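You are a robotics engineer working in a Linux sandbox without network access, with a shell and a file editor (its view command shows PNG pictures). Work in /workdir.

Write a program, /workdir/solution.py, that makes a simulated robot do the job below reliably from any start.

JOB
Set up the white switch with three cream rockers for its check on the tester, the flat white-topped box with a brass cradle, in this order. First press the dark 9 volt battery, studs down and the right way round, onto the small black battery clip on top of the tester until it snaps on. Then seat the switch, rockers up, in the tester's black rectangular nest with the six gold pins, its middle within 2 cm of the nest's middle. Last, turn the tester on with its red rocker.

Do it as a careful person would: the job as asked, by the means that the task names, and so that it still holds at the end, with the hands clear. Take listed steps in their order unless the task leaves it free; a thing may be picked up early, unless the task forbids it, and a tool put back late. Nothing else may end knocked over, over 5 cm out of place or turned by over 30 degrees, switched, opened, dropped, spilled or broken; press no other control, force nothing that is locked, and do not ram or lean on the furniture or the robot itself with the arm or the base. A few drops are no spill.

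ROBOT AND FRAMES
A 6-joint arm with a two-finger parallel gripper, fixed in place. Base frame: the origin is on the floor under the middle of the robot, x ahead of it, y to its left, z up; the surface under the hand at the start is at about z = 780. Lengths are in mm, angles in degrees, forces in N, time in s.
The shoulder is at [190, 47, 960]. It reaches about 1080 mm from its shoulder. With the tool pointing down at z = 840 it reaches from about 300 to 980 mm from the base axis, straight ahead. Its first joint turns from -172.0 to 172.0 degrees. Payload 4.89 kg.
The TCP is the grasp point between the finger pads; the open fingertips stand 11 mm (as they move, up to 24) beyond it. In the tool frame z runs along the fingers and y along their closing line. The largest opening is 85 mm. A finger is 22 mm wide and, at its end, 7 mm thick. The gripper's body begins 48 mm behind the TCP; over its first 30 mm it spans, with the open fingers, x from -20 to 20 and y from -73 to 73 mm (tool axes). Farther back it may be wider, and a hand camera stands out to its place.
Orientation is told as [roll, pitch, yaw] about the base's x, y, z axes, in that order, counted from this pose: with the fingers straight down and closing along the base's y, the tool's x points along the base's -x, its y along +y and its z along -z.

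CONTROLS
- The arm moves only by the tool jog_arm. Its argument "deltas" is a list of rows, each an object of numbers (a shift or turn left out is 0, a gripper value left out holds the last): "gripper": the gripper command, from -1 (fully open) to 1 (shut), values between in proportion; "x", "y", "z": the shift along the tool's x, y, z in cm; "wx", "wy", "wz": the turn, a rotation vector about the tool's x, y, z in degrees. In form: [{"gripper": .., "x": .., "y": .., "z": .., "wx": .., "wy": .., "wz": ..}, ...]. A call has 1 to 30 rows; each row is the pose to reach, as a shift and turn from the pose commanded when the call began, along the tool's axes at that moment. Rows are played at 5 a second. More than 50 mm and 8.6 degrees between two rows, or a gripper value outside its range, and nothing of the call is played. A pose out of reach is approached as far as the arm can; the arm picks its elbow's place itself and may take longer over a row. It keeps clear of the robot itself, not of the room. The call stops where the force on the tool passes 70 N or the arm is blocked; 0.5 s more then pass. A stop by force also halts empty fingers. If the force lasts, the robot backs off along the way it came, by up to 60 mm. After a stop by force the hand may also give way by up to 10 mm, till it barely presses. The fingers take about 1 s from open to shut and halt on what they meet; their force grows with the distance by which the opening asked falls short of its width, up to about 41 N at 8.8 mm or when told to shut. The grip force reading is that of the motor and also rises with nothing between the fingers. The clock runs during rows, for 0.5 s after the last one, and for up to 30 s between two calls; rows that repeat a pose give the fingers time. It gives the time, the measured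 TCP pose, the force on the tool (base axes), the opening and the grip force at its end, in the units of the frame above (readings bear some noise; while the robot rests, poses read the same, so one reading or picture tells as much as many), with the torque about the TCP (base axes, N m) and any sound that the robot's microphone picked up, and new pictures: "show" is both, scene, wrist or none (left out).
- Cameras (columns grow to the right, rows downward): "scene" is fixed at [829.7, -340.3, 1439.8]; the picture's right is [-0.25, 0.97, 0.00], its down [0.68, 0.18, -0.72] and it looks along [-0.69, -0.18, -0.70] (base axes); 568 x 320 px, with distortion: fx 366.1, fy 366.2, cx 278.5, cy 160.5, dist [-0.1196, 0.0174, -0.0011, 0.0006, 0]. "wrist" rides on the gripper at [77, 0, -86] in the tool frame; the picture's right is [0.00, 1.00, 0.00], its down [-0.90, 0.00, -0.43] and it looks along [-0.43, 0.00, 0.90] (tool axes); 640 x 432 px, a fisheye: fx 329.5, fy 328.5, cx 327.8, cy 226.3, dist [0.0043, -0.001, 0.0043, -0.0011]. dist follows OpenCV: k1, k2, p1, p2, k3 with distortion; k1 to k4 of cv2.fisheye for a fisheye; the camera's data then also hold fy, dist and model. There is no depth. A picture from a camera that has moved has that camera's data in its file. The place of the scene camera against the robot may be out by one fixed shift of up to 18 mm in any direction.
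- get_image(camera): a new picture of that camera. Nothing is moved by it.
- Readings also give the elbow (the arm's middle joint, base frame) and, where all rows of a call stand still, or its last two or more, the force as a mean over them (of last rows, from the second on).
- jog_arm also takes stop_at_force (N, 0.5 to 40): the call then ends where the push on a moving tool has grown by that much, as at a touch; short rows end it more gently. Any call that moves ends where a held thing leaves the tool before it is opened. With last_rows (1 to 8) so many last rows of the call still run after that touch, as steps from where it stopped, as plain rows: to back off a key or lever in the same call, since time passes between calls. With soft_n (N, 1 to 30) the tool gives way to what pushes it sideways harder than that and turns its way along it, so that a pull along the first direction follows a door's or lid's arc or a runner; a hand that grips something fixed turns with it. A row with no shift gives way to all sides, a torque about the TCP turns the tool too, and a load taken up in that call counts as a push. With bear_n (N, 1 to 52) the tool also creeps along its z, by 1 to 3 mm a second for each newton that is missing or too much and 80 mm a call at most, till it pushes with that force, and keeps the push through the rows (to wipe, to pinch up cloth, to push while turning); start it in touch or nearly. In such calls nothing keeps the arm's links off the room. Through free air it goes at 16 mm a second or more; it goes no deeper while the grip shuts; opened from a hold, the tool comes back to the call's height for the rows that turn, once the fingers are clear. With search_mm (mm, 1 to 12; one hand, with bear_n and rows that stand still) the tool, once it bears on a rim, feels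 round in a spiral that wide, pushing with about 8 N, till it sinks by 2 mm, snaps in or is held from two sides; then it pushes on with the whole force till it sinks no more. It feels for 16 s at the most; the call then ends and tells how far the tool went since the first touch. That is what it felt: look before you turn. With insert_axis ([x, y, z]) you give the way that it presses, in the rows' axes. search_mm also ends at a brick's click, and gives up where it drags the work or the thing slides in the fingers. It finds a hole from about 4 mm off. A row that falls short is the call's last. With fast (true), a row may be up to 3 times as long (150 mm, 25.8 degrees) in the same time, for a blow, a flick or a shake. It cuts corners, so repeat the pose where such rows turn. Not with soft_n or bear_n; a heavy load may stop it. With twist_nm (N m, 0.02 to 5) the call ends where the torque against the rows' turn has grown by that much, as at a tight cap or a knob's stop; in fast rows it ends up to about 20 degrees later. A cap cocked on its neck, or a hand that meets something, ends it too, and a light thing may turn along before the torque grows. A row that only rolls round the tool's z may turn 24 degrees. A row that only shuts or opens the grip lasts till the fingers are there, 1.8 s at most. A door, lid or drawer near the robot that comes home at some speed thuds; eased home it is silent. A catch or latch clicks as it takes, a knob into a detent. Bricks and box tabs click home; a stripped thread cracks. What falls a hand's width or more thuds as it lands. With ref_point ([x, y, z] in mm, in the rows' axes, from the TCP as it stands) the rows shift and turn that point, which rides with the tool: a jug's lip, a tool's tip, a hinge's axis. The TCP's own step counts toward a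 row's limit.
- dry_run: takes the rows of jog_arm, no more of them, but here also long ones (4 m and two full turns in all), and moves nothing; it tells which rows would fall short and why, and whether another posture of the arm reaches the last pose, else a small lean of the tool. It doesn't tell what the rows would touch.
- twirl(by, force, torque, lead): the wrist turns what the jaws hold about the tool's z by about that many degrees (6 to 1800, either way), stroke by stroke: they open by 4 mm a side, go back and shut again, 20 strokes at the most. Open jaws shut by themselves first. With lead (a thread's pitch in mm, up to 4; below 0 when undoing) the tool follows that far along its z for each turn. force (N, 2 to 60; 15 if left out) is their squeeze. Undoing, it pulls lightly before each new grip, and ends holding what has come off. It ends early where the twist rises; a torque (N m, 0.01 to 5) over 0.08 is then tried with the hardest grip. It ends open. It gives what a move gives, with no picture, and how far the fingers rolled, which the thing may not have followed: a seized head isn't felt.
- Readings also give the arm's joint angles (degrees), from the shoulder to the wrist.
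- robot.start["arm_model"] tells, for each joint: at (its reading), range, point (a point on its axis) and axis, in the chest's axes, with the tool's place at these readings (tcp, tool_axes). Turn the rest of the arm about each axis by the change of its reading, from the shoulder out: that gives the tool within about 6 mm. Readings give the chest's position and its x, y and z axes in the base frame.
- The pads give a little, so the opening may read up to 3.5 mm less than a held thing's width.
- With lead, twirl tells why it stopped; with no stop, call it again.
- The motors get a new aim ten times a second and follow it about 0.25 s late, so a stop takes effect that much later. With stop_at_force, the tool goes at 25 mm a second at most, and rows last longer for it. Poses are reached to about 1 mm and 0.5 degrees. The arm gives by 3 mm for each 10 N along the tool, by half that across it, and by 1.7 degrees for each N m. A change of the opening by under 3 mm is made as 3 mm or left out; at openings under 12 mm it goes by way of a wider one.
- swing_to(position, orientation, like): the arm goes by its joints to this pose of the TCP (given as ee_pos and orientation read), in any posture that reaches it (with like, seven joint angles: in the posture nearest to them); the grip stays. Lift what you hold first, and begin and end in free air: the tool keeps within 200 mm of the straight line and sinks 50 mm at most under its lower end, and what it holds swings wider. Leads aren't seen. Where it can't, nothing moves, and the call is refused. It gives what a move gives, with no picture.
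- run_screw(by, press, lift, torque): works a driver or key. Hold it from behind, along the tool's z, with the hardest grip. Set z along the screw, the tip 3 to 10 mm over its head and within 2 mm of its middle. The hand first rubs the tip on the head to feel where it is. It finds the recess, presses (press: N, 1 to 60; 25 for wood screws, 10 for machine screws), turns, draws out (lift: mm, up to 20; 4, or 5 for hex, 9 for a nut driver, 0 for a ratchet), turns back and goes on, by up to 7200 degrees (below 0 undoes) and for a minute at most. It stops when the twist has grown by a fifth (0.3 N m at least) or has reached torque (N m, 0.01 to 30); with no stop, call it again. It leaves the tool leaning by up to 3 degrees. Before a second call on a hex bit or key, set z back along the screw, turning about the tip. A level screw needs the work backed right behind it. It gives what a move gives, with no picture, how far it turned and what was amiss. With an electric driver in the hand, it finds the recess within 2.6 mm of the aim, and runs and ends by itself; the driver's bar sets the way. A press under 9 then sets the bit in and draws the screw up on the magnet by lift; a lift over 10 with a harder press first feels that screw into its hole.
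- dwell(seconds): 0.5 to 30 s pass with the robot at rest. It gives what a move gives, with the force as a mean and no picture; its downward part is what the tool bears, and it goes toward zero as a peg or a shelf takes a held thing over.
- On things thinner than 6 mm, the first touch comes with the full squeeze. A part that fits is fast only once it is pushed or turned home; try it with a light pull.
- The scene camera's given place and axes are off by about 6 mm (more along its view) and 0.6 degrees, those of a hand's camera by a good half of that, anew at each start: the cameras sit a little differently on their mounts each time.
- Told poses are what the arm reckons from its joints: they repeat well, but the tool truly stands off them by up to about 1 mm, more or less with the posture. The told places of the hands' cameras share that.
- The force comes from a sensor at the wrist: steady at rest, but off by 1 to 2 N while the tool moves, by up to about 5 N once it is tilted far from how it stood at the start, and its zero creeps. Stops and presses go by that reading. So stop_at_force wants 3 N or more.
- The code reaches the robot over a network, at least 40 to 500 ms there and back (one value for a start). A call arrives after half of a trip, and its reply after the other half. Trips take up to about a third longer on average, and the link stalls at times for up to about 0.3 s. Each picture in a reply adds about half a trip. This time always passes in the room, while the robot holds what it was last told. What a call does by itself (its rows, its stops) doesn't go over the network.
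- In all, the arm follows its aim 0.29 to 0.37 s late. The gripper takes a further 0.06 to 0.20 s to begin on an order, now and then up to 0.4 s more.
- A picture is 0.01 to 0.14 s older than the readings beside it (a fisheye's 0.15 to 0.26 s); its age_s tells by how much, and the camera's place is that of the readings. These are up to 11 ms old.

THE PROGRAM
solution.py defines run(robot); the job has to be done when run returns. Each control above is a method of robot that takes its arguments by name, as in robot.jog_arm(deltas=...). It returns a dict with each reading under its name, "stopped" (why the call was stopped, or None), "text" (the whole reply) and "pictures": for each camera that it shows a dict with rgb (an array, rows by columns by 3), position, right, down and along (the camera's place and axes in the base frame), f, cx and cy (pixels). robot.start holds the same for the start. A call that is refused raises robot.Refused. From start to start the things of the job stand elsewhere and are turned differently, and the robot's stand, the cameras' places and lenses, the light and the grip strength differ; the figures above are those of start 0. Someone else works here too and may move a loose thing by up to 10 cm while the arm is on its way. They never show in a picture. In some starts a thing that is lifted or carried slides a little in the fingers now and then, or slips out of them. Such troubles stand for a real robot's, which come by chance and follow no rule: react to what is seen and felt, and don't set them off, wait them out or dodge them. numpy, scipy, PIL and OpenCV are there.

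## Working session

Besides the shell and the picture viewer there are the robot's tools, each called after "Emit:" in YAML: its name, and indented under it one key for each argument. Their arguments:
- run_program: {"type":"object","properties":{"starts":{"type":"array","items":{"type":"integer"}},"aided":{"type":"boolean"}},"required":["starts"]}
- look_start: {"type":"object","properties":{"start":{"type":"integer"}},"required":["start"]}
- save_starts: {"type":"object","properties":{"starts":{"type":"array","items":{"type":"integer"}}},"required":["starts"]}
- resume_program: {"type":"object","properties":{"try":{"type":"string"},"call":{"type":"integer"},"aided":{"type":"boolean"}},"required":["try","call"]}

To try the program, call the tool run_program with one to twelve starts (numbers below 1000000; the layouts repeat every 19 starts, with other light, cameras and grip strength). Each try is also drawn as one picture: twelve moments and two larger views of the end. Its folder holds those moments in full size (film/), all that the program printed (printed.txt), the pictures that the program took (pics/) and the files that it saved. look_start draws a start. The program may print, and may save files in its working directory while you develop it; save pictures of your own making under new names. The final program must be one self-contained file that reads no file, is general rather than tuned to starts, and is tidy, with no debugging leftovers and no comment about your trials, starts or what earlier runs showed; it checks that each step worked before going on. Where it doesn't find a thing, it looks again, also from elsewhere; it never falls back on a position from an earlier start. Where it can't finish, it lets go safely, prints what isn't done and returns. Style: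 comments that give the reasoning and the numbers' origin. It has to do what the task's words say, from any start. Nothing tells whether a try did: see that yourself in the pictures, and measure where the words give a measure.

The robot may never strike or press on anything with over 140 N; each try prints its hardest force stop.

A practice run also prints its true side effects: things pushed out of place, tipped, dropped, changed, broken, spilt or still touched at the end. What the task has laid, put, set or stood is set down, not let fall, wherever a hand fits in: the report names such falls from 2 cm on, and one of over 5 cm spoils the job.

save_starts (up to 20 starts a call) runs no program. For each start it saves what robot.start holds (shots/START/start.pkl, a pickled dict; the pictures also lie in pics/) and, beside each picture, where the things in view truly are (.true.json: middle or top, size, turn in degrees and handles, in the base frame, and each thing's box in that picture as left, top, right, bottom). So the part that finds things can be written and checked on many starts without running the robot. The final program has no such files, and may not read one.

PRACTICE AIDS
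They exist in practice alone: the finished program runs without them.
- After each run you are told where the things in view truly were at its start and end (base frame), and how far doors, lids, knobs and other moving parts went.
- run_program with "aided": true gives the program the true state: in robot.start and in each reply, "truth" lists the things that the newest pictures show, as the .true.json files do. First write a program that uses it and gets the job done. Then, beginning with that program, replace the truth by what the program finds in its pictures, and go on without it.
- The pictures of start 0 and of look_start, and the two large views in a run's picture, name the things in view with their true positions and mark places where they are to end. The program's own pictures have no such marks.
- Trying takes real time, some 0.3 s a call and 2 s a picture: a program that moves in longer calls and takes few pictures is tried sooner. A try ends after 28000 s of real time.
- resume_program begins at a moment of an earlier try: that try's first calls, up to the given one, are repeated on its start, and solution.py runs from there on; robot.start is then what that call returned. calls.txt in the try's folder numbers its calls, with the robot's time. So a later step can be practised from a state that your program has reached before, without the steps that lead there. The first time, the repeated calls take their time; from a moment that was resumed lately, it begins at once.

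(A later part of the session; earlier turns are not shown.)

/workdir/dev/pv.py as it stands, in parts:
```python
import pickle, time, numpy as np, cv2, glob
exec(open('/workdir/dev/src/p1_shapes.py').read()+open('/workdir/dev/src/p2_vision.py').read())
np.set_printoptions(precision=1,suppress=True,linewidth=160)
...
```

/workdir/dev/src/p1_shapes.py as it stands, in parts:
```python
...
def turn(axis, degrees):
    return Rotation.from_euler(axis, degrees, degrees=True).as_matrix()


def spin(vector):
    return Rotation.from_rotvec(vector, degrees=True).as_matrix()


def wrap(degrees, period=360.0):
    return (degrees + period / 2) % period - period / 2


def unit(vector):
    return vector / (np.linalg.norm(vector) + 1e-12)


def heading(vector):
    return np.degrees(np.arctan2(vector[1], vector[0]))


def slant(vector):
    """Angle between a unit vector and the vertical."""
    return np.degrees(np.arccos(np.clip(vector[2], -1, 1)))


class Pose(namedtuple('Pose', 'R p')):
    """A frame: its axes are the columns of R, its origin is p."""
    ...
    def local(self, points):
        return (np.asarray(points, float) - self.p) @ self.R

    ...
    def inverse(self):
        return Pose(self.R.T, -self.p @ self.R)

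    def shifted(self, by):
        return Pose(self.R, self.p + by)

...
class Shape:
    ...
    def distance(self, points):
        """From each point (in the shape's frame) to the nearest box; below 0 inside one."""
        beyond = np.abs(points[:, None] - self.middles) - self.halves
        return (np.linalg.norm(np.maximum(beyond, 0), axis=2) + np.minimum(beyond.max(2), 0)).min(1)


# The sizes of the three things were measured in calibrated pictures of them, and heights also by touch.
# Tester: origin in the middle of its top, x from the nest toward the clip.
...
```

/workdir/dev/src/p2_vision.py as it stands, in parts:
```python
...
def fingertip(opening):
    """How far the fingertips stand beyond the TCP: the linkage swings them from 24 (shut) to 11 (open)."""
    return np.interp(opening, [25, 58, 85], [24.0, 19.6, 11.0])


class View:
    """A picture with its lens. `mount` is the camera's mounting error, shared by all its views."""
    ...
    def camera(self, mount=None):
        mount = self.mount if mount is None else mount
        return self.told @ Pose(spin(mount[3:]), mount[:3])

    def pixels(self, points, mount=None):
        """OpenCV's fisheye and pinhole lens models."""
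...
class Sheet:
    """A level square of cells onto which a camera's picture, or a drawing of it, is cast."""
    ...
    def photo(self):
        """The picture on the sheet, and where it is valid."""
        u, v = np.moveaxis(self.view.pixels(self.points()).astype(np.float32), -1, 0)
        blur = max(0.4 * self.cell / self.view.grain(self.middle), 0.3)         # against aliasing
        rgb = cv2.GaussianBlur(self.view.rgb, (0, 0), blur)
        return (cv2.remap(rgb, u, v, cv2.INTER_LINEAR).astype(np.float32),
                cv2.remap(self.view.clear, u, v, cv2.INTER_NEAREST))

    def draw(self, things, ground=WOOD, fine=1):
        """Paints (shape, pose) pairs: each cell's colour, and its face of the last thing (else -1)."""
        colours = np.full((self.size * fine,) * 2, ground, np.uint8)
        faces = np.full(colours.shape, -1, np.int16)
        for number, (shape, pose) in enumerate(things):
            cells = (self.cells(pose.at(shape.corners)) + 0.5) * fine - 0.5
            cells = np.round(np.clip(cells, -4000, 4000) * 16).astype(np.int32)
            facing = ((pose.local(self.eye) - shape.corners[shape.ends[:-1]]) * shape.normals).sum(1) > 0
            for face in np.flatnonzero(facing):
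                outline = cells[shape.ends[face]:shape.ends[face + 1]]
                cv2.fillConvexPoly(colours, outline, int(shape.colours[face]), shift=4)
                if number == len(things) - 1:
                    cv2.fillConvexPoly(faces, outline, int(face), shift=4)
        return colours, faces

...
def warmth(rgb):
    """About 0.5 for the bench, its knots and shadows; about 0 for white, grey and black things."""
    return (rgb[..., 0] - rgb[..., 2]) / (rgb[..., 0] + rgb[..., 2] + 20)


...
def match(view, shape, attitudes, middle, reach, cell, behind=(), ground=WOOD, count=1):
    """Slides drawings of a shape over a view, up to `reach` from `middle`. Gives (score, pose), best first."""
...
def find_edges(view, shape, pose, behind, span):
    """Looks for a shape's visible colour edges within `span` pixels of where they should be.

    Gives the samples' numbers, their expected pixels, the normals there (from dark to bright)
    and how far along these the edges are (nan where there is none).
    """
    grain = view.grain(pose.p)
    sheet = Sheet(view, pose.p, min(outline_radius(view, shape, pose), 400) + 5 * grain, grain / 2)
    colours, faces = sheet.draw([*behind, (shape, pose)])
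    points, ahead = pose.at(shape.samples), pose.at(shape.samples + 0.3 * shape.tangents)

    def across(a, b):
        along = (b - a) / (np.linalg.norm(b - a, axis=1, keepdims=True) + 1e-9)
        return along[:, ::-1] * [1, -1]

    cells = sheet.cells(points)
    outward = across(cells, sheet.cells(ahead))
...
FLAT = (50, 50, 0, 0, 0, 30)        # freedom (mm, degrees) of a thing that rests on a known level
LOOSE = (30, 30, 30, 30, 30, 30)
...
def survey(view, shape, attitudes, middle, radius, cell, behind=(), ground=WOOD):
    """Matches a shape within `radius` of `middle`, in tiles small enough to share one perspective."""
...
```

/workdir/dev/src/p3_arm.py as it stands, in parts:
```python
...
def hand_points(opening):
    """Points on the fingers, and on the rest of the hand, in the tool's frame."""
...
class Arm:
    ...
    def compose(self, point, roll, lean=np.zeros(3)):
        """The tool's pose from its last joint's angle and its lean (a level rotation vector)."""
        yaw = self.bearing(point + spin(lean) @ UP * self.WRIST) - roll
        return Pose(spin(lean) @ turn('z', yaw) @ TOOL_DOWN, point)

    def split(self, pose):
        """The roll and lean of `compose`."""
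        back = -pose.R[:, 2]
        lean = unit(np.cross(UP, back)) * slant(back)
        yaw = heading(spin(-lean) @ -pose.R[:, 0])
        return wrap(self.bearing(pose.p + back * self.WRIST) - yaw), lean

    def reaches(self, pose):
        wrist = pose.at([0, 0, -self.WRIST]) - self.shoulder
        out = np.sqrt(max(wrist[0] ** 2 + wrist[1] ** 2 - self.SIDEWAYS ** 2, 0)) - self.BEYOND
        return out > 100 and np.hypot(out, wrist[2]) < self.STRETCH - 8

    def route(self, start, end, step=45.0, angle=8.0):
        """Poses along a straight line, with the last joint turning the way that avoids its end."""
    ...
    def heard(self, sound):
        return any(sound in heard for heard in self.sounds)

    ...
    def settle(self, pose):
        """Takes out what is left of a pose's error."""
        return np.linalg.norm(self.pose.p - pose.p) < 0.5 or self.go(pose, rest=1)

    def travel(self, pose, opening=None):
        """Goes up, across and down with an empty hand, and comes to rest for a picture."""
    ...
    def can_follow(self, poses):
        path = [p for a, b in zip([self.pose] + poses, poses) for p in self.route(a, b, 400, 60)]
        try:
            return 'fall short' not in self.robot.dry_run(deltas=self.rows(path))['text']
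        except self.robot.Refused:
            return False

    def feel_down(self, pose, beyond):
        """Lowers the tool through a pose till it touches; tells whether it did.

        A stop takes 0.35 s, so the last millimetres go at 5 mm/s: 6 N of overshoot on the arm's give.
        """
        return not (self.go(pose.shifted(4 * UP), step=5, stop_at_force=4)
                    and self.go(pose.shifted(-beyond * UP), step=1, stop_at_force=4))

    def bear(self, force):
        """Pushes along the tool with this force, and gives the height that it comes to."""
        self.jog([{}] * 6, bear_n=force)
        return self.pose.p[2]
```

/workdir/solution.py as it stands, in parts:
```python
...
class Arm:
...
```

```bash
cd /workdir/dev; python - <<'EOF'
s=open('src/p2_vision.py').read()
s=s.replace('''    def draw(self, things, ground=WOOD, fine=1):
        """Paints (shape, pose) pairs: each cell's colour, and its face of the last thing (else -1)."""
''','''    def draw(self, things, ground=WOOD, fine=1):
        """Paints (shape, pose) pairs from the lowest up: each cell's colour, and its face of the first thing (else -1)."""
''')
s=s.replace("        for number, (shape, pose) in enumerate(things):\n","        for shape, pose in sorted(things, key=lambda thing: thing[1].p[2]):\n")
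s=s.replace('''                if number == len(things) - 1:
                    cv2.fillConvexPoly(faces, outline, int(face), shift=4)
''','''                cv2.fillConvexPoly(faces, outline, int(face) if shape is things[0][0] else -1, shift=4)
''')
s=s.replace("sheet.draw([*behind, (shape, pose)])","sheet.draw([(shape, pose), *behind])").replace("behind","others")
open('src/p2_vision.py','w').write(s)
EOF
cat > src/p4_things.py <<'EOF'


# ---------------------------------------------------------------- the two loose things

Grip = namedtuple('Grip', 'pose width cost')        # the tool's pose in the thing's frame
X, Y = np.eye(3)[:2]


def grip_at(tip, closing, approach, width, cost=0.0):
    axes = np.c_[np.cross(closing, approach), closing, approach]
    return Grip(Pose(axes, tip - approach * fingertip(width)), width, cost)


def brightness(view, points):
    """The colours at those of the points that are in view."""
    column, row = np.clip(np.round(view.pixels(points)), 0, np.array(view.rgb.shape[1::-1]) - 1).astype(int).T
    return view.rgb[row, column][view.clear[row, column] > 0].astype(np.float32)


class Battery:
    name, shape = 'battery', BATTERY
    cell = 1.2                      # of the sheets on which it is sought
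    sink = 25.0                     # room for a slide in the fingers: most of the depth of the grip
    hover = 10.0                    # last look before it is set down: clear of the clip's studs
    # How it can rest (the first is how it is wanted): attitude, and the height of its origin.
    rests = [(np.eye(3), BATTERY_FOOT), (turn('x', 90), 8.5), (turn('y', 90), 13.0)]

    def __init__(self):
        # Grips from all round, because after a fall it is stood up with the hand leaning one way, then the other.
        ways = [(side * closing, spin(closing * pitch) @ -UP, width)
                for closing, width in ((X, 26.0), (Y, 17.0)) for side in (-1, 1)
                for pitch in (0, 12, -12, 35, -35, 45, -45, 55, -55, 72, -72, 90, -90, 110, -110, 135, -135)]
        ways += [(side * UP, approach, 46.5) for side in (-1, 1) for approach in (X, -X, Y, -Y)]
        self.grips = []
        for (closing, approach, width), depth, along in itertools.product(ways, (12, 6.5, 3.5, 1, -1.5, -8), (0, -6, 8)):
            if along == 0 or (width < 40 and abs(approach[2]) < 0.9):
                grip = grip_at(approach * depth + UP * along, closing, approach, width)
                pad = [(x, 0, fingertip(width) - back) for x in range(-10, 11, 2) for back in range(1, 36, 2)]
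                touching = grip.pose.at(pad)[BATTERY.distance(grip.pose.at(pad)) <= 0]
                if len(touching) >= 25:             # 100 square mm of pad; more, and nearer the middle, holds better
                    self.grips.append(grip._replace(cost=100 / len(touching) + np.linalg.norm(touching.mean(0)) / 20))

    @staticmethod
    def confirm(views, pose):
        """Checks the colour, and tells the studs' end by the labels' grey band. Gives the pose or None."""
        inside = np.vstack([brightness(v, pose.at(list(itertools.product((-8, 0, 8), (-4, 4), range(-16, 17, 4)))))
                            for v in views])
        if len(inside) < 20 or np.median(warmth(inside)) > 0.27 or np.percentile(inside.mean(1), 30) > 125:
            return None
        band = 0.0
        for view, side in itertools.product(views, (-1, 1)):
            facing = unit(pose.local(view.camera().p) - Y * side * 8.2)[1] * side
            ends = [brightness(view, pose.at([(x, side * 8.2, end * z) for x in range(-9, 10, 2) for z in (13, 15.5, 18)]))
                    for end in (-1, 1)]
            if facing > 0.15 and min(map(len, ends)) > 15:
                # The band is bright all over, whereas print leaves dark gaps.
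                low, high = (np.percentile(end.mean(1), 25) + 20 for end in ends)
                band += facing * np.log(low / high)
        return pose if band > -0.08 else pose @ Pose(turn('x', 180), np.zeros(3))


class Switch:
    name, shape = 'switch', SWITCH
    cell = 1.2
    sink = 12.0
    hover = 19.0                    # its body is then clear of the nest's walls
    rests = [(np.eye(3), SWITCH_HEIGHT), (turn('y', 180), 6.5)]

    def __init__(self):
        # Across the plate, 26 mm or more from its middle: there the fingers pass the nest's guide tabs.
        self.grips = [grip_at(Y * along + approach * depth / -approach[2], side * X, approach, 58.0,
                              (17 - depth) / 4 + abs(abs(along) - 26) / 8)
                      for side in (-1, 1) for along in (26, -26, 31, -31, 10, -10) for depth in (17, 12, 7)
                      for approach in (spin(X * pitch) @ -UP for pitch in (0, 8, -8, 16, -16, 25, -25, 40, -40))]

    @staticmethod
    def confirm(views, pose):
        """Checks that rockers and screws show just where the pose has them face the camera."""
        for view in views:
            facing = unit(pose.local(view.camera().p))[2]
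            face_up = pose.R if facing > 0 else pose.R @ turn('y', 180)
            face = match(view, SWITCH, [face_up], pose.p, 1.5, 0.7, ground=WHITE)[0][0]
            if abs(facing) > 0.5 and (face > 0.3) == (facing > 0):
                return pose
        return None
EOF
cat > src/p5_job.py <<'EOF'


# ---------------------------------------------------------------- the job

class Unfinished(Exception):
    """The job can't be carried on."""


Plan = namedtuple('Plan', 'grip goal height')       # height: of the thing's origin on its way
SPREAD = 10.0                       # the fingers come and go this much wider than what they take


def distinct(found, apart):
    """The best of each cluster of (score, pose), best first."""
    kept = []
    for score, pose in sorted(found, key=lambda item: -item[0]):
        if all(np.linalg.norm((pose.p - other.p)[:2]) > apart for _, other in kept):
            kept.append((score, pose))
    return kept


def yaws(attitude, step, period=180):
    return [turn('z', yaw) @ attitude for yaw in np.arange(0, period, step)]


class Job:
    def __init__(self, robot):
        self.robot, self.arm = robot, Arm(robot)
        self.battery, self.switch = Battery(), Switch()
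        self.mount = np.zeros(6)
        self.home = self.arm.pose
        self.wide_views = [View(robot.start['pictures']['scene'], robot.start, np.zeros(6)),
                           View(robot.start['pictures']['wrist'], robot.start, self.mount)]
        self.poses = {}             # shape: where it was last seen
        self.holding = None         # the grip, while something is in the hand
        self.hitches = 0            # grips that went wrong, so that another one is tried

    @property
    def tester(self):
        return self.poses[TESTER]

    def others(self, shape):
        return [(other, pose) for other, pose in self.poses.items() if other is not shape]

    # ------------------------------------------------------------ looking

    def look(self, camera='wrist'):
        picture = self.robot.get_image(camera=camera)['pictures'][camera]
        return View(picture, self.arm.reading, self.mount if camera == 'wrist' else np.zeros(6))

    def look_at(self, point, height, roll, ahead=0.0):
        """Looks from `height` over a point, which lies `ahead` toward the camera; leans out for far ones."""
        point = np.asarray(point, float)
        sideways = np.cross(unit((point - self.arm.shoulder) * [1, 1, 0]), UP)
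        for lean in np.outer(np.arange(0, 46, 5), sideways):
            pose = self.arm.compose(point + spin(lean) @ UP * height, roll, lean)
            pose = pose.shifted(-ahead * pose.R[:, 0])
            pose = pose.shifted(UP * max(TRAVEL_HEIGHT - 15 + np.linalg.norm(lean) - pose.p[2], 0))
            if self.arm.reaches(pose):
                self.arm.travel(pose, OPEN)
                return self.look()
        return None

    def roll(self, limit=100):
        return float(np.clip(self.arm.split(self.arm.pose)[0], -limit, limit))

    def lookouts(self):
        """Batches of wide views: those at hand, then new ones from places that fan out over the bench."""
        yield self.wide_views
        middle = self.tester.p if TESTER in self.poses else self.home.p
        for swing, out in ((0, 560), (-30, 560), (0, 760), (-25, 760), (30, 560), (25, 760), (-55, 620)):
            point = self.arm.shoulder + turn('z', heading(middle - self.arm.shoulder) + swing) @ X * out
            views = [self.look_at([*point[:2], TABLE], 300, 0, ahead=40), self.look('scene')]
            yield [view for view in views if view]

    def find_tester(self):
        """Finds the tester, and with it the hand camera's mounting error: several mm, where 1 mm counts."""
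        middle = np.r_[self.arm.shoulder[:2], TABLE + TESTER_HEIGHT]
        for views in self.lookouts():
            found = survey(views[0], TESTER, yaws(np.eye(3), 10, 360), middle, 950, 5.0)
            for score, guess in distinct(found, 150)[:2]:
                # Twice, in case it was moved between the views.
                if score > 0.35 and (self.calibrate(guess) or self.calibrate(guess)):
                    return
        raise Unfinished('the tester was not found')

    def spot_tester(self, view, guess, reach, freedom):
        attitudes = [turn('z', guess.yaw + change) for change in range(-45, 46, 5)]
        found = survey(view, TESTER, attitudes, guess.p, reach, 3.0)
        if not found:
            return guess, 0.0
        return fit([view], TESTER, max(found, key=lambda item: item[0])[1], freedom, self.others(TESTER))

    def calibrate(self, guess):
        # Turning the hand shows the camera's shift, and changing the height tells that from its tilt.
        views, apparent = [], []
        for height, roll, aim in ((280, -110, 0), (130, -20, 0.5 * NEST), (200, 70, 0), (90, 140, 0.6 * CLIP)):
            view = self.look_at(guess.at(np.zeros(3) + aim), height, roll, ahead=30)
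            pose, support = self.spot_tester(view, guess, 110, (50, 50, 10, 1, 1, 10)) if view else (None, 0)
            if support < 0.45:
                return False
            views.append(view)
            apparent.append(pose)
            guess = Pose(turn('z', pose.yaw), np.r_[pose.p[:2], guess.p[2]])
        pose, support = fit(views, TESTER, guess, FLAT, spans=(9, 3, 2, 2), apparent=apparent)
        if support < 0.65 or min(fit([view], TESTER, pose, FLAT, spans=())[1] for view in views) < 0.5:
            self.mount[:] = 0
            return False
        self.poses[TESTER] = pose
        self.wide_views = self.wide_views[:1] + views[::2]
        return True

    def track_tester(self, view):
        """Follows the tester, which is loose, in a view; tells whether it was seen."""
        pose, support = fit([view], TESTER, self.tester, FLAT, self.others(TESTER))
        if support < 0.6:
            pose, support = max((pose, support), self.spot_tester(view, self.tester, 130, FLAT), key=lambda item: item[1])
        if support >= 0.5:
            change = pose @ self.tester.inverse()
            for shape, other in self.others(TESTER):
                if other.p[2] > self.tester.p[2] and TESTER.distance(self.tester.local([other.p]))[0] < 32:
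                    self.poses[shape] = change @ other      # what stands on it goes along
            self.poses[TESTER] = pose
        return support >= 0.5

    def look_at_tester(self, aim):
        for height in (130, 280):
            view = self.look_at(self.tester.at(aim), height, self.roll(160), ahead=20)
            if view and self.track_tester(view):
                return view
        raise Unfinished('the tester is out of sight')

    def candidates(self, thing, view, middle, radius, rests):
        """Places in a view where a thing may rest, on the bench or on the tester."""
        found, others = [], self.others(thing.shape)
        for attitude, height in rests:
            attitudes = yaws(attitude, 15)
            found += survey(view, thing.shape, attitudes, np.r_[middle[:2], TABLE + height], radius, thing.cell, others)
            if radius < 300 and np.linalg.norm((middle - self.tester.p)[:2]) < radius + 130:
                for level in (0, 15):       # on its top, or on the nest or in the cradle
                    above = survey(view, thing.shape, attitudes, np.r_[middle[:2], self.tester.p[2] + level + height],
                                   radius, thing.cell, others, WHITE)
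                    found += [item for item in above if (np.abs(self.tester.local(item[1].p)[:2]) < [125, 85]).all()]
        return found

    def judge(self, thing, views, guesses):
        """Fits guesses to two views; gives the best pose that really is the thing, or None."""
        others, fits = self.others(thing.shape), []
        for guess in guesses:
            pose = fit(views[:1], thing.shape, guess, (10, 10, 3, 5, 5, 10), others, spans=(4, 2.5))[0]
            fits.append(fit(views, thing.shape, pose, LOOSE, others, spans=(12, 6, 3, 2)))
        for pose, support in sorted(fits, key=lambda item: -item[1])[:3]:
            pose = thing.confirm(views, pose) if support > 0.5 else None
            if pose is None or pose.at(thing.shape.corners)[:, 2].min() < TABLE - 5:
                continue
            # What is within 5 degrees of resting on a face does rest on it.
            axis = np.argmax(np.abs(pose.R[2]))
            up = pose.R[:, axis] * np.sign(pose.R[2, axis])
            if slant(up) < 5:
                pose = Pose(spin(unit(np.cross(up, UP)) * slant(up)) @ pose.R, pose.p)
            pose, support = fit(views, thing.shape, pose, (5, 5, 5, 0, 0, 5) if slant(up) < 5 else LOOSE, others, (3, 2))
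            if support > 0.6:
                return pose
        return None

    def inspect(self, thing, near):
        """Seeks a thing within 130 mm of a place, and measures it from two sides."""
        roll = self.roll()
        first = self.look_at([*near[:2], TABLE + 20], 190, roll)
        if first is None:
            return None
        if np.linalg.norm((near - self.tester.p)[:2]) < 220:
            self.track_tester(first)
        found = self.candidates(thing, first, near, 130, thing.rests)
        for score, best in distinct(found, 40)[:3]:
            second = self.look_at(best.p, 100, roll - np.copysign(80, roll)) if score > 0.3 else None
            if second is None:
                continue
            guesses = [pose for _, pose in sorted(found, key=lambda item: -item[0])
                       if np.linalg.norm((pose.p - best.p)[:2]) < 40]
            pose = self.judge(thing, [first, second], guesses[:6])
            if pose is not None:
                return pose
        return None

    def places(self, thing, near):
        if near is not None:
            yield near
        for batch, views in enumerate(self.lookouts()):
            found = [item for view in views for item in self.candidates(
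                thing, view, self.arm.shoulder, 1000, thing.rests if batch else thing.rests[:1])]
            yield from (pose.p for score, pose in distinct(found, 90)[:3] if score > 0.45)

    def find(self, thing, near=None):
        self.poses.pop(thing.shape, None)
        for place in self.places(thing, near):
            pose = self.inspect(thing, place)
            if pose is not None:
                self.poses[thing.shape] = pose
                return pose
        raise Unfinished(f'the {thing.name} was not found')

    def free_spots(self, near, room):
        """Some places near by, on bare wood with this much room round them and at an easy reach."""
        view = self.look_at([*near[:2], TABLE], 280, self.roll(), ahead=30)
        if view is None:
            return []
        sheet = Sheet(view, [*near[:2], TABLE], 260, 3.0)
        rgb, valid = sheet.photo()
        wood = cv2.medianBlur(((warmth(rgb) > 0.27) & (valid > 0)).astype(np.uint8), 3)
        clear = cv2.distanceTransform(np.pad(wood, 1), cv2.DIST_L2, 5)[1:-1:5, 1:-1:5].ravel() * sheet.cell
        points = sheet.points()[::5, ::5].reshape(-1, 3)
        out = np.linalg.norm((points - self.arm.shoulder)[:, :2], axis=1)
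        merit = np.minimum(clear, 2 * room) - np.linalg.norm((points - near)[:, :2], axis=1) / 2
        good = np.flatnonzero((clear > room) & (out > 430) & (out < 820))
        return [pose.p for _, pose in distinct([(merit[k], Pose(np.eye(3), points[k])) for k in good], 60)[:3]]

    # ------------------------------------------------------------ planning

    def clearance(self, shape, points):
        """How far points stay from the other things."""
        return min(other.distance(pose.local(points)).min() for other, pose in self.others(shape))

    def awkwardness(self, thing, tool, width):
        """A cost for a pose of the hand round a thing; infinite where it can't be taken."""
        lean = slant(-tool.R[:, 2])
        if (lean > 62 or abs(self.arm.split(tool)[0]) > self.arm.ROLL_LIMIT
                or not all(self.arm.reaches(tool.shifted(UP * rise)) for rise in (0, 85))):
            return np.inf
        fingers, body = (tool.at(points) for points in hand_points(width + SPREAD))
        fingers = np.vstack([fingers, tool.at(hand_points(width)[0])])
        room = min(self.clearance(thing.shape, fingers), self.clearance(thing.shape, body) - 5)
        # The hand's body stays above small clutter that isn't modelled.
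        if room < 0.8 or fingers[:, 2].min() < TABLE + 1.8 or body[:, 2].min() < TABLE + 25:
            return np.inf
        return 0.4 * max(4 - room, 0) + lean / 20

    def carrying_height(self, thing, pose, grip, goal):
        """The lowest height at which thing and hand pass everything, even after a slide."""
        hand, outline = np.vstack(hand_points(grip.width)), thing.shape.samples[::5]
        for rise in range(15, 110, 6):
            height = max(pose.p[2], goal.p[2]) + rise
            ends = [p.shifted(UP * (height - p.p[2])) @ grip.pose for p in (pose, goal)]
            for tool in [ends[0], *self.arm.route(*ends, step=15, angle=12)]:
                body = (tool @ grip.pose.inverse()).at(outline)
                points = np.vstack([tool.at(hand), body, body - UP * thing.sink])
                if self.clearance(thing.shape, points) < 3 or points[:, 2].min() < TABLE + 3:
                    break
            else:
                return height
        return None

    def plan(self, thing, goals, most_lean=62):
        """The easiest grip that takes a thing to one of the goals, or None."""
        pose, options = self.poses[thing.shape], []
        picks = [(grip.cost + self.awkwardness(thing, pose @ grip.pose, grip.width), grip) for grip in thing.grips]
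        for cost, grip in sorted(picks, key=lambda item: item[0])[:150]:
            roll = self.arm.split(pose @ grip.pose)[0]
            for goal in goals:
                place = goal @ grip.pose
                if np.isfinite(cost) and slant(-place.R[:, 2]) <= most_lean:
                    turning = abs(self.arm.split(place)[0] - roll) / 200
                    options.append((cost + turning + self.awkwardness(thing, place, grip.width), grip, goal))
        options = sorted((option for option in options if np.isfinite(option[0])), key=lambda option: option[0])
        skip = min(3 * self.hitches, len(options) // 2)
        for _, grip, goal in options[skip:skip + 12] + options[skip + 12::8][:20]:
            height = self.carrying_height(thing, pose, grip, goal)
            if height is not None:
                above = [p.shifted(UP * (height - p.p[2])) for p in (pose, goal)]
                if self.arm.can_follow([p @ grip.pose for p in (above[0], pose, *above, goal)]):
                    return Plan(grip, goal, height)
        return None

    def plan_rescue(self, thing):
        """For a thing that has fallen awkwardly: to bare bench, the right way up or else just clear of things."""
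        pose = self.poses[thing.shape]
        spots = self.free_spots(pose.p, np.abs(thing.shape.corners).max() + 20)
        for attitude, height in thing.rests:
            goals = [Pose(R, spot + UP * height) for spot in spots for R in yaws(attitude, 45, 360)]
            plan = self.plan(thing, goals)
            if plan:
                return plan
        raise Unfinished(f'the {thing.name} lies where the hand cannot take it')

    # ------------------------------------------------------------ handling

    def still_holds(self):
        # The pads give by up to 3.5 mm.
        if self.holding and self.arm.opening < self.holding.width - 8:
            self.holding = None
        return self.holding is not None

    def pick(self, thing, grip):
        """Takes a thing, after a last look that it is still there. Gives its pose in the hand, or None."""
        pose = self.poses[thing.shape]
        tool = pose @ grip.pose
        above = tool.shifted(UP * max(45, TRAVEL_HEIGHT - 15 - tool.p[2]))
        self.arm.travel(above, OPEN)
        now, support = fit([self.look()], thing.shape, pose, (3, 3, 0, 0, 0, 3), self.others(thing.shape))
        if support < 0.45 or np.linalg.norm(now.p - pose.p) > 4:
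            return None
        tool = now @ grip.pose
        self.arm.grip(grip.width + SPREAD)
        if self.arm.go(tool, step=5, rest=1, stop_at_force=5):
            error = self.arm.pose.local(tool.p) * [1, 0, 1]     # along y the fingers centre it
            self.arm.grip(0)
            if abs(self.arm.opening - grip.width) < 5:
                self.holding = grip
                return grip.pose.inverse().shifted(error)
            self.arm.grip(min(max(self.arm.opening, grip.width) + SPREAD, OPEN))
        self.hitches += 1
        self.arm.go(above, step=15)
        return None

    def look_in_hand(self, thing, held):
        """Measures the tester and how far the thing has slid or tipped in the fingers, in one picture."""
        view = self.look()
        pose, axes = view.tool @ held, view.tool.R
        self.poses[thing.shape] = pose
        seen = self.track_tester(view)
        others = self.others(thing.shape)
        attitudes = [spin(axes[:, 1] * pitch) @ pose.R for pitch in (-12, -6, 0, 6, 12)]
        found = [item for slide in np.arange(3, thing.sink + 8, 3)
                 for item in match(view, thing.shape, attitudes, pose.p - UP * slide, 2, 0.8, others, WHITE)]
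        guesses = [pose] + [Pose(p.R, p.p - axes[:, 1] * ((p.p - pose.p) @ axes[:, 1]))
                            for _, p in sorted(found, key=lambda item: -item[0])[:3]]
        fits = [fit([view], thing.shape, guess, (1, 0.5, 5, 0.7, 3, 0.5), others, (4, 2.5, 2), axes) for guess in guesses]
        best = max(range(len(fits)), key=lambda k: fits[k][1] + (0.08 if k == 0 else 0))
        return (view.tool.inverse() @ fits[best][0] if fits[best][1] > 0.35 else held), seen

    def release(self):
        """Opens just enough, and draws the fingers up clear."""
        self.arm.grip(min(self.arm.opening + SPREAD, OPEN))
        self.holding = None
        self.arm.go(self.arm.pose.shifted(UP * 45), step=15)

    def put_down(self):
        """Lowers what is held onto whatever is under it."""
        if self.still_holds():
            tool = self.arm.pose
            self.arm.go(tool.shifted(UP * (TABLE + 20 - tool.p[2])), step=3, stop_at_force=4)
        if self.still_holds():
            self.release()

    def set_on_tester(self, thing, held, seat):
        """Brings the held thing down into `seat`, a pose in the tester's frame; tells whether it got there."""
        for _ in range(6):
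            held, seen = self.look_in_hand(thing, held)
            place = self.tester @ seat @ held.inverse()
            hover = place.shifted(UP * thing.hover)
            off = (self.arm.pose @ held).p - (self.tester @ seat).p
            if not seen:
                self.arm.go(self.arm.pose.shifted(UP * 60), rest=2)
            elif np.linalg.norm(off[:2]) > 12:
                # The tester was moved: go over it at a height that clears the cradle.
                high = UP * (thing.sink + 30)
                if self.arm.go(self.arm.pose.shifted(UP * max(high[2] - off[2], 0))):
                    self.arm.go(place.shifted(high), step=30, rest=2)
            elif off[2] > thing.hover + 6:
                self.arm.go(hover, step=5, rest=2, stop_at_force=4)
            elif self.arm.go(hover, step=5, rest=1) and self.arm.settle(hover):
                touched = self.arm.feel_down(place, 10)
                if self.still_holds() and touched and self.arm.pose.p[2] < place.p[2] + 4:
                    return True
                if self.still_holds():      # it stands on a rim, or has slid on the way down
                    self.arm.go(self.arm.pose.shifted(UP * thing.hover), step=10, rest=2)
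            if not self.still_holds():
                break
        return False

    def move(self, thing, seats):
        """One try at bringing a thing to one of its seats on the tester, or to where that can be done.

        Gives whether the hand set it into a seat, and about where it is now.
        """
        pose = self.poses[thing.shape]
        plan = self.plan(thing, [self.tester @ seat for seat in seats], most_lean=30)
        seat = self.tester.inverse() @ plan.goal if plan else None
        plan = plan or self.plan_rescue(thing)
        held = self.pick(thing, plan.grip)
        if held is None:
            return False, pose.p
        lifted, arrived = (p.shifted(UP * (plan.height - p.p[2])) @ plan.grip.pose for p in (pose, plan.goal))
        done = False
        if self.arm.go(lifted, step=20) and self.still_holds() and self.arm.go(arrived, step=30, rest=2):
            if seat is not None:
                done = self.still_holds() and self.set_on_tester(thing, held, seat)
            elif self.still_holds() and self.arm.feel_down(plan.goal @ held.inverse(), 8) and self.still_holds():
                self.release()
                return False, plan.goal.p
        where = (self.arm.pose @ held).p
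        if done:
            self.release()
        else:
            self.arm.jog([{}] * 5)          # time for the fingers to show a loss, and for a fall to end
            self.put_down()
        return done, where

    def sits_in(self, thing, seat, sideways, upward):
        """Whether a thing was seen in its seat, either way round."""
        off = (self.tester @ seat).inverse() @ self.poses[thing.shape]
        return (np.linalg.norm(off.p[:2]) < sideways and abs(off.p[2]) < upward
                and slant(off.R[:, 2]) < 4 and abs(wrap(off.yaw, 180)) < 5)

    def touch(self, point, yaw):
        """Sets the shut fingertips on a point, with the tool at this yaw or half a turn from it."""
        poses = [Pose(turn('z', yaw + half) @ TOOL_DOWN, point + UP * fingertip(0)) for half in (0, 180)]
        roll = self.roll(180)
        pose = min(poses, key=lambda p: abs(self.arm.split(p)[0] - roll) + 1000 * (abs(self.arm.split(p)[0]) > 160))
        above = pose.shifted(UP * max(20, TRAVEL_HEIGHT - pose.p[2]))
        self.arm.travel(above, 0)
        before = self.tester
        if not self.track_tester(self.look()) or np.linalg.norm(before.at(CLIP) - self.tester.at(CLIP)) > 4:
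            return False
        pose = self.tester @ before.inverse() @ pose
        return self.arm.feel_down(pose, 6) and abs(self.arm.pose.p[2] - pose.p[2]) < 7

    def rise(self):
        tool = self.arm.pose
        self.arm.go(tool.shifted(UP * max(35, TRAVEL_HEIGHT - tool.p[2])), step=25)

    # ------------------------------------------------------------ the three steps

    def feel_top(self):
        """The tool's height with the shut fingertips on the tester's top: the datum for the battery's height."""
        for _ in range(3):
            if self.touch(self.tester.at(BARE_TOP), self.tester.yaw):
                height = self.arm.bear(5)
                self.rise()
                return height
            self.rise()
            self.look_at_tester(BARE_TOP)
        raise Unfinished('the top of the tester could not be felt')

    def press_battery(self, datum, insist):
        """Presses the battery that stands on the clip. Gives 'on', 'wrong' (way round) or 'missed'.

        Its studs can't be seen, but can be felt: its top stands 50.6 mm over the tester's with like
        studs meeting, 49.8 mm the right way round, and 48.7 mm once snapped on.
        """
        top = self.poses[BATTERY].at([0, 0, BATTERY_TOP])
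        result = 'missed'
        if self.touch(top, self.tester.yaw):
            height = self.arm.bear(5) - datum
            if height < 50.25 or insist:
                for force in (10, 17, 25, 35, 48):          # push fits take up to 45 N
                    if self.arm.heard('snap'):
                        break
                    self.arm.bear(force)
                height = self.arm.bear(5) - datum
            result = 'on' if self.arm.heard('snap') or height < 49.0 else 'wrong'
        self.rise()
        return result

    def fit_battery(self):
        battery, datum = self.battery, self.feel_top()
        seats = [Pose(turn('z', half), CLIP + UP * (49.8 - BATTERY_TOP)) for half in (0, 180)]
        wrong, placed = 0, False
        self.find(battery)
        for _ in range(20):
            wanted = seats
            # Once it has snapped it is never pulled at again: the tester would come along.
            if self.arm.heard('snap') or (placed and self.sits_in(battery, seats[0], 1.8, 4)):
                result = self.press_battery(datum, insist=wrong >= 2)
                if result == 'on':
                    return
                if result == 'missed':
                    self.look_at_tester(CLIP)
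                    self.find(battery, self.poses[BATTERY].p)
                    continue
                wrong += 1
                wanted = [min(seats, key=lambda seat: (self.tester @ seat).R[:, 0] @ self.poses[BATTERY].R[:, 0])]
            placed, where = self.move(battery, wanted)
            self.find(battery, where)
        raise Unfinished('the battery would not snap on')

    def seat_switch(self):
        seats = [Pose(turn('z', half), NEST + UP * SWITCH_HEIGHT) for half in (0, 180)]
        self.find(self.switch)
        for _ in range(14):
            # If it fell into the nest, it is taken up again and set down.
            placed, where = self.move(self.switch, seats)
            self.find(self.switch, where)
            if placed and self.sits_in(self.switch, seats[0], 4, 4):
                return
        raise Unfinished('the switch would not go into the nest')

    def switch_on(self):
        for _ in range(4):
            self.look_at_tester(ROCKER_ON_END * [0.7, 0.7, 0])
            self.arm.sounds.clear()
            # With the fingers' width across the rocker, they miss the cradle's wall.
            if self.touch(self.tester.at(ROCKER_ON_END), self.tester.yaw + 90):
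                for force in (5, 9, 14, 21, 30, 42):        # a switch takes up to 40 N
                    if not self.arm.heard('click'):
                        self.arm.bear(force)
            self.rise()
            if self.arm.heard('click'):
                return
        raise Unfinished('the red rocker did not click')

    def withdraw(self):
        self.put_down()
        self.rise()
        self.look_at(self.tester.p if TESTER in self.poses else [*self.home.p[:2], TABLE], 220, self.roll(160))


def run(robot):
    job = Job(robot)
    steps = [('find the tester', job.find_tester), ('snap the battery onto the clip', job.fit_battery),
             ('seat the switch in the nest', job.seat_switch), ('turn the tester on', job.switch_on)]
    try:
        while steps:
            steps[0][1]()
            print('Done:', steps.pop(0)[0])
    except (Unfinished, robot.Refused) as trouble:
        print(f'Stopped: {trouble}. Not done:', '; '.join(name for name, _ in steps))
    job.withdraw()
EOF
cat > src/debug.py <<'EOF'


# ======== DEBUG (dev only)
import pickle as _pk, time as _time, traceback as _tb
np.set_printoptions(precision=1, suppress=True, linewidth=200)
_out = open('dbg.txt', 'w'); _S = dict(job=None, K={}, n=0, depth=0); _views = []
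_N = {BATTERY: '9 volt battery', SWITCH: 'white triple switch', TESTER: 'continuity tester'}
def _P(*a): print('%5.1f' % _S['job'].arm.reading['clock'], ' ' * _S['depth'], *a, file=_out, flush=True)
def _f(x):
    if isinstance(x, Pose): return f'<{x.p} y{x.yaw:.1f} t{slant(x.R[:, 2]):.1f}>'
    if isinstance(x, Plan): return f'Plan(w{x.grip.width} tcp{x.grip.pose.p} a{x.grip.pose.R[:,2]} goal{_f(x.goal)} h{x.height:.0f})'
    if isinstance(x, (Battery, Switch)): return x.name
    if isinstance(x, View): return f'view{getattr(x, "n", "")}'
    if isinstance(x, Grip): return f'grip{x.width}'
    if isinstance(x, (tuple, list)): return '(' + ','.join(_f(y) for y in x[:3]) + ')'
    if isinstance(x, float): return '%.2f' % x
    return str(x)
def _truth(shape):
    t = _S['K'].get(_N[shape])
    return '' if t is None else f"TRUE {t['centre']} y{t['yaw']} t{t['tilt']} {t['foot_top_z']}"
def _wrap(cls, name, extra=None):
    old = getattr(cls, name)
    def new(self, *a, **k):
        _S['depth'] += 1; t = _time.process_time()
        try: r = old(self, *a, **k)
        finally: _S['depth'] -= 1
        _P(name, *[_f(x) for x in a if not isinstance(x, list)], '->', _f(r), extra(self, a, r) if extra else '', '[%.1fs]' % (_time.process_time() - t) if _time.process_time() - t > 1.5 else '')
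        return r
    setattr(cls, name, new)
_oi = Job.__init__
def _init(self, robot):
    _S['job'] = self; _oi(self, robot)
    for t in robot.start.get('truth', []): _S['K'][t['name']] = t
    og = robot.get_image
    class R:
        Refused = robot.Refused; start = robot.start
        def __getattr__(s, n): return getattr(robot, n)
        def get_image(s, **k):
            r = og(**k)
            for t in r.get('truth', []): _S['K'][t['name']] = t
            return r
    self.robot = R()
Job.__init__ = _init
_ol = Job.look
def _look(self, camera='wrist'):
    v = _ol(self, camera); v.n = len(_views)
    _views.append(dict(pic={**v.lens, 'rgb': cv2.imencode('.png', v.rgb)[1]}, reading={k: self.arm.reading[k] for k in ('ee_pos', 'orientation', 'gripper_width', 'clock')}, mount=v.mount,
                       poses={_N[s]: (p.R, p.p) for s, p in self.poses.items()}, truth={n: _S['K'].get(n) for n in _N.values()}))
    return v
Job.look = _look
_oj = Arm.jog
def _jog(self, rows, **o):
    r = _oj(self, rows, **o); d = self.reading
    if d['stopped'] or d.get('heard') or 'out of reach' in d['text'] or 'bear_n' in o:
        _P('   jog', o, d['ee_pos'], 'F', d.get('mean force', d['wrist_force']), 'w', d['gripper_width'], 'HEARD ' + str(d['heard']) if d.get('heard') else '', (d['stopped'] or '')[:60], 'SHORT' if 'out of reach' in d['text'] else '')
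    return r
Arm.jog = _jog
_wrap(Job, 'calibrate', lambda s, a, r: f"{np.round(s.mount, 2).tolist()} {_f(s.poses.get(TESTER))} {_truth(TESTER)}")
_wrap(Job, 'find', lambda s, a, r: _truth(a[0].shape))
_wrap(Job, 'inspect', lambda s, a, r: f'v{len(_views) - 1}')
_wrap(Job, 'track_tester', lambda s, a, r: _f(s.tester))
_wrap(Job, 'look_in_hand', lambda s, a, r: f"v{len(_views) - 1} world {_f(s.arm.pose @ r[0])} {_truth(a[0].shape)}")
_wrap(Job, 'pick', lambda s, a, r: f"w{s.arm.opening} f{s.arm.reading['finger_force']}")
for _n in ('plan', 'free_spots', 'set_on_tester', 'move', 'feel_top', 'press_battery', 'touch', 'switch_on', 'sits_in', 'put_down'): _wrap(Job, _n)
_of = fit
_oj2 = Job.judge
def _judge(self, thing, views, guesses):
    global fit
    sup = []
    def f2(v, *a, **k):
        r = _of(v, *a, **k)
        if len(v) > 1: sup.append(round(float(r[1]), 2))
        return r
    fit = f2
    try: r = _oj2(self, thing, views, guesses)
    finally: fit = _of
    _P('  judge', sup, _f(r)); return r
Job.judge = _judge
_run = run
def run(robot):
    try: (globals().get('experiment') or _run)(robot)
    except Exception: _P(_tb.format_exc()); raise
    finally: _pk.dump(_views, open('views.pkl', 'wb'))
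EOF
cat > build.sh <<'EOF'
#!/bin/bash
# build.sh [extra files]: joins the parts into solution.py
cd /workdir/dev; cat src/p0*.py src/p1*.py src/p2*.py src/p3*.py src/p4*.py src/p5*.py "$@" > ../solution.py; python -m py_compile ../solution.py && wc -l ../solution.py
EOF
chmod +x build.sh; echo '"""Sets up the triple switch on the continuity tester."""' > src/p0_head.py; ./build.sh src/debug.py; cd /tmp && python -c "
import time; t=time.time(); exec(open('/workdir/solution.py').read()); b=Battery(); s=Switch(); print(len(b.grips),len(s.grips),time.time()-t)"
```

```text
1260 ../solution.py
1064 324 0.9915850162506104
```

Emit:
run_program:
  starts: [1]
  aided: true

```text
start 1: the program ran to its end; ended at 402 s after 190 calls; force stops 0; side effects: none; picture: runs/013_start1/film.png
truly, at the start (base frame, mm): continuity tester middle [438.0, -589.0, 810.0], turned 66.0 degrees; white triple switch middle [396.0, -828.0, 792.0], turned 177.0 degrees; tester nest top [403.0, -650.0, 816.0], turned 66.0 degrees; tester power switch middle [515.0, -532.0, 819.0], turned to -7.0 degrees (shut -7.0, open 7.0)
truly, at the end (base frame, mm): continuity tester middle [437.0, -589.0, 810.0], turned 66.0 degrees; white triple switch middle [402.0, -650.0, 828.0], turned -114.0 degrees; tester nest top [402.0, -650.0, 816.0], turned 66.0 degrees; tester power switch middle [515.0, -531.0, 819.0], turned to 7.0 degrees (shut -7.0, open 7.0); white switch second rocker middle [402.0, -650.0, 840.0], turned to 7.0 degrees (shut -7.0, open 7.0); white switch first rocker middle [420.0, -658.0, 840.0], turned to -7.0 degrees (shut -7.0, open 7.0); white switch third rocker middle [384.0, -642.0, 840.0], turned to 7.0 degrees (shut -7.0, open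 7.0); 9 volt battery middle [435.0, -493.0, 841.0], turned 66.0 degrees; cream surface socket middle [558.0, -799.0, 800.0], turned -174.0 degrees; single-stripped white lead middle [237.0, -815.0, 782.0], turned 102.0 degrees; clear-handled screwdriver middle [195.0, -834.0, 788.0], turned -73.0 degrees; single-stripped blue lead middle [220.0, -862.0, 782.0], turned 89.0 degrees; short green wire middle [361.0, -954.0, 811.0], turned 176.0 degrees; short green wire middle [349.0, -950.0, 806.0], turned 173.0 degrees; short green wire middle [366.0, -959.0, 806.0], turned 178.0 degrees; short green wire middle [363.0, -963.0, 812.0], turned 170.0 degrees
truly, parts that move: tester power switch turns from -7 (shut) to 7 (open) degrees: -7 at the start, -7 to 7 on the way, 7 at the end; white switch third rocker turns from -7 (shut) to 7 (open) degrees: 7 at the start, 7 to 7 on the way, 7 at the end; white switch second rocker turns from -7 (shut) to 7 (open) degrees: 7 at the start, 7 to 7 on the way, 7 at the end; white switch first rocker turns from -7 (shut) to 7 (open) degrees: -7 at the start, -7 to -7 on the way, -7 at the end; pliers handle turns from 0 (shut) to 30 (open) degrees: 0 at the start, 0 to 0 on the way, 0 at the end; sprung contact pin slides from 0 (shut) to 2 (open) mm: -0 at the start, -0 to -0 on the way, -0 at the end; lamp terminal screw turns from 0 (shut) to 540 (open) degrees: 0 at the start, 0 to 0 on the way, 0 at the end; feed terminal screw turns from 0 (shut) to 540 (open) degrees: 0 at the start, 0 to 0 on the way, 0 at the end
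Done: find the tester
Done: snap the battery onto the clip
Done: seat the switch in the nest
Done: turn the tester on
```

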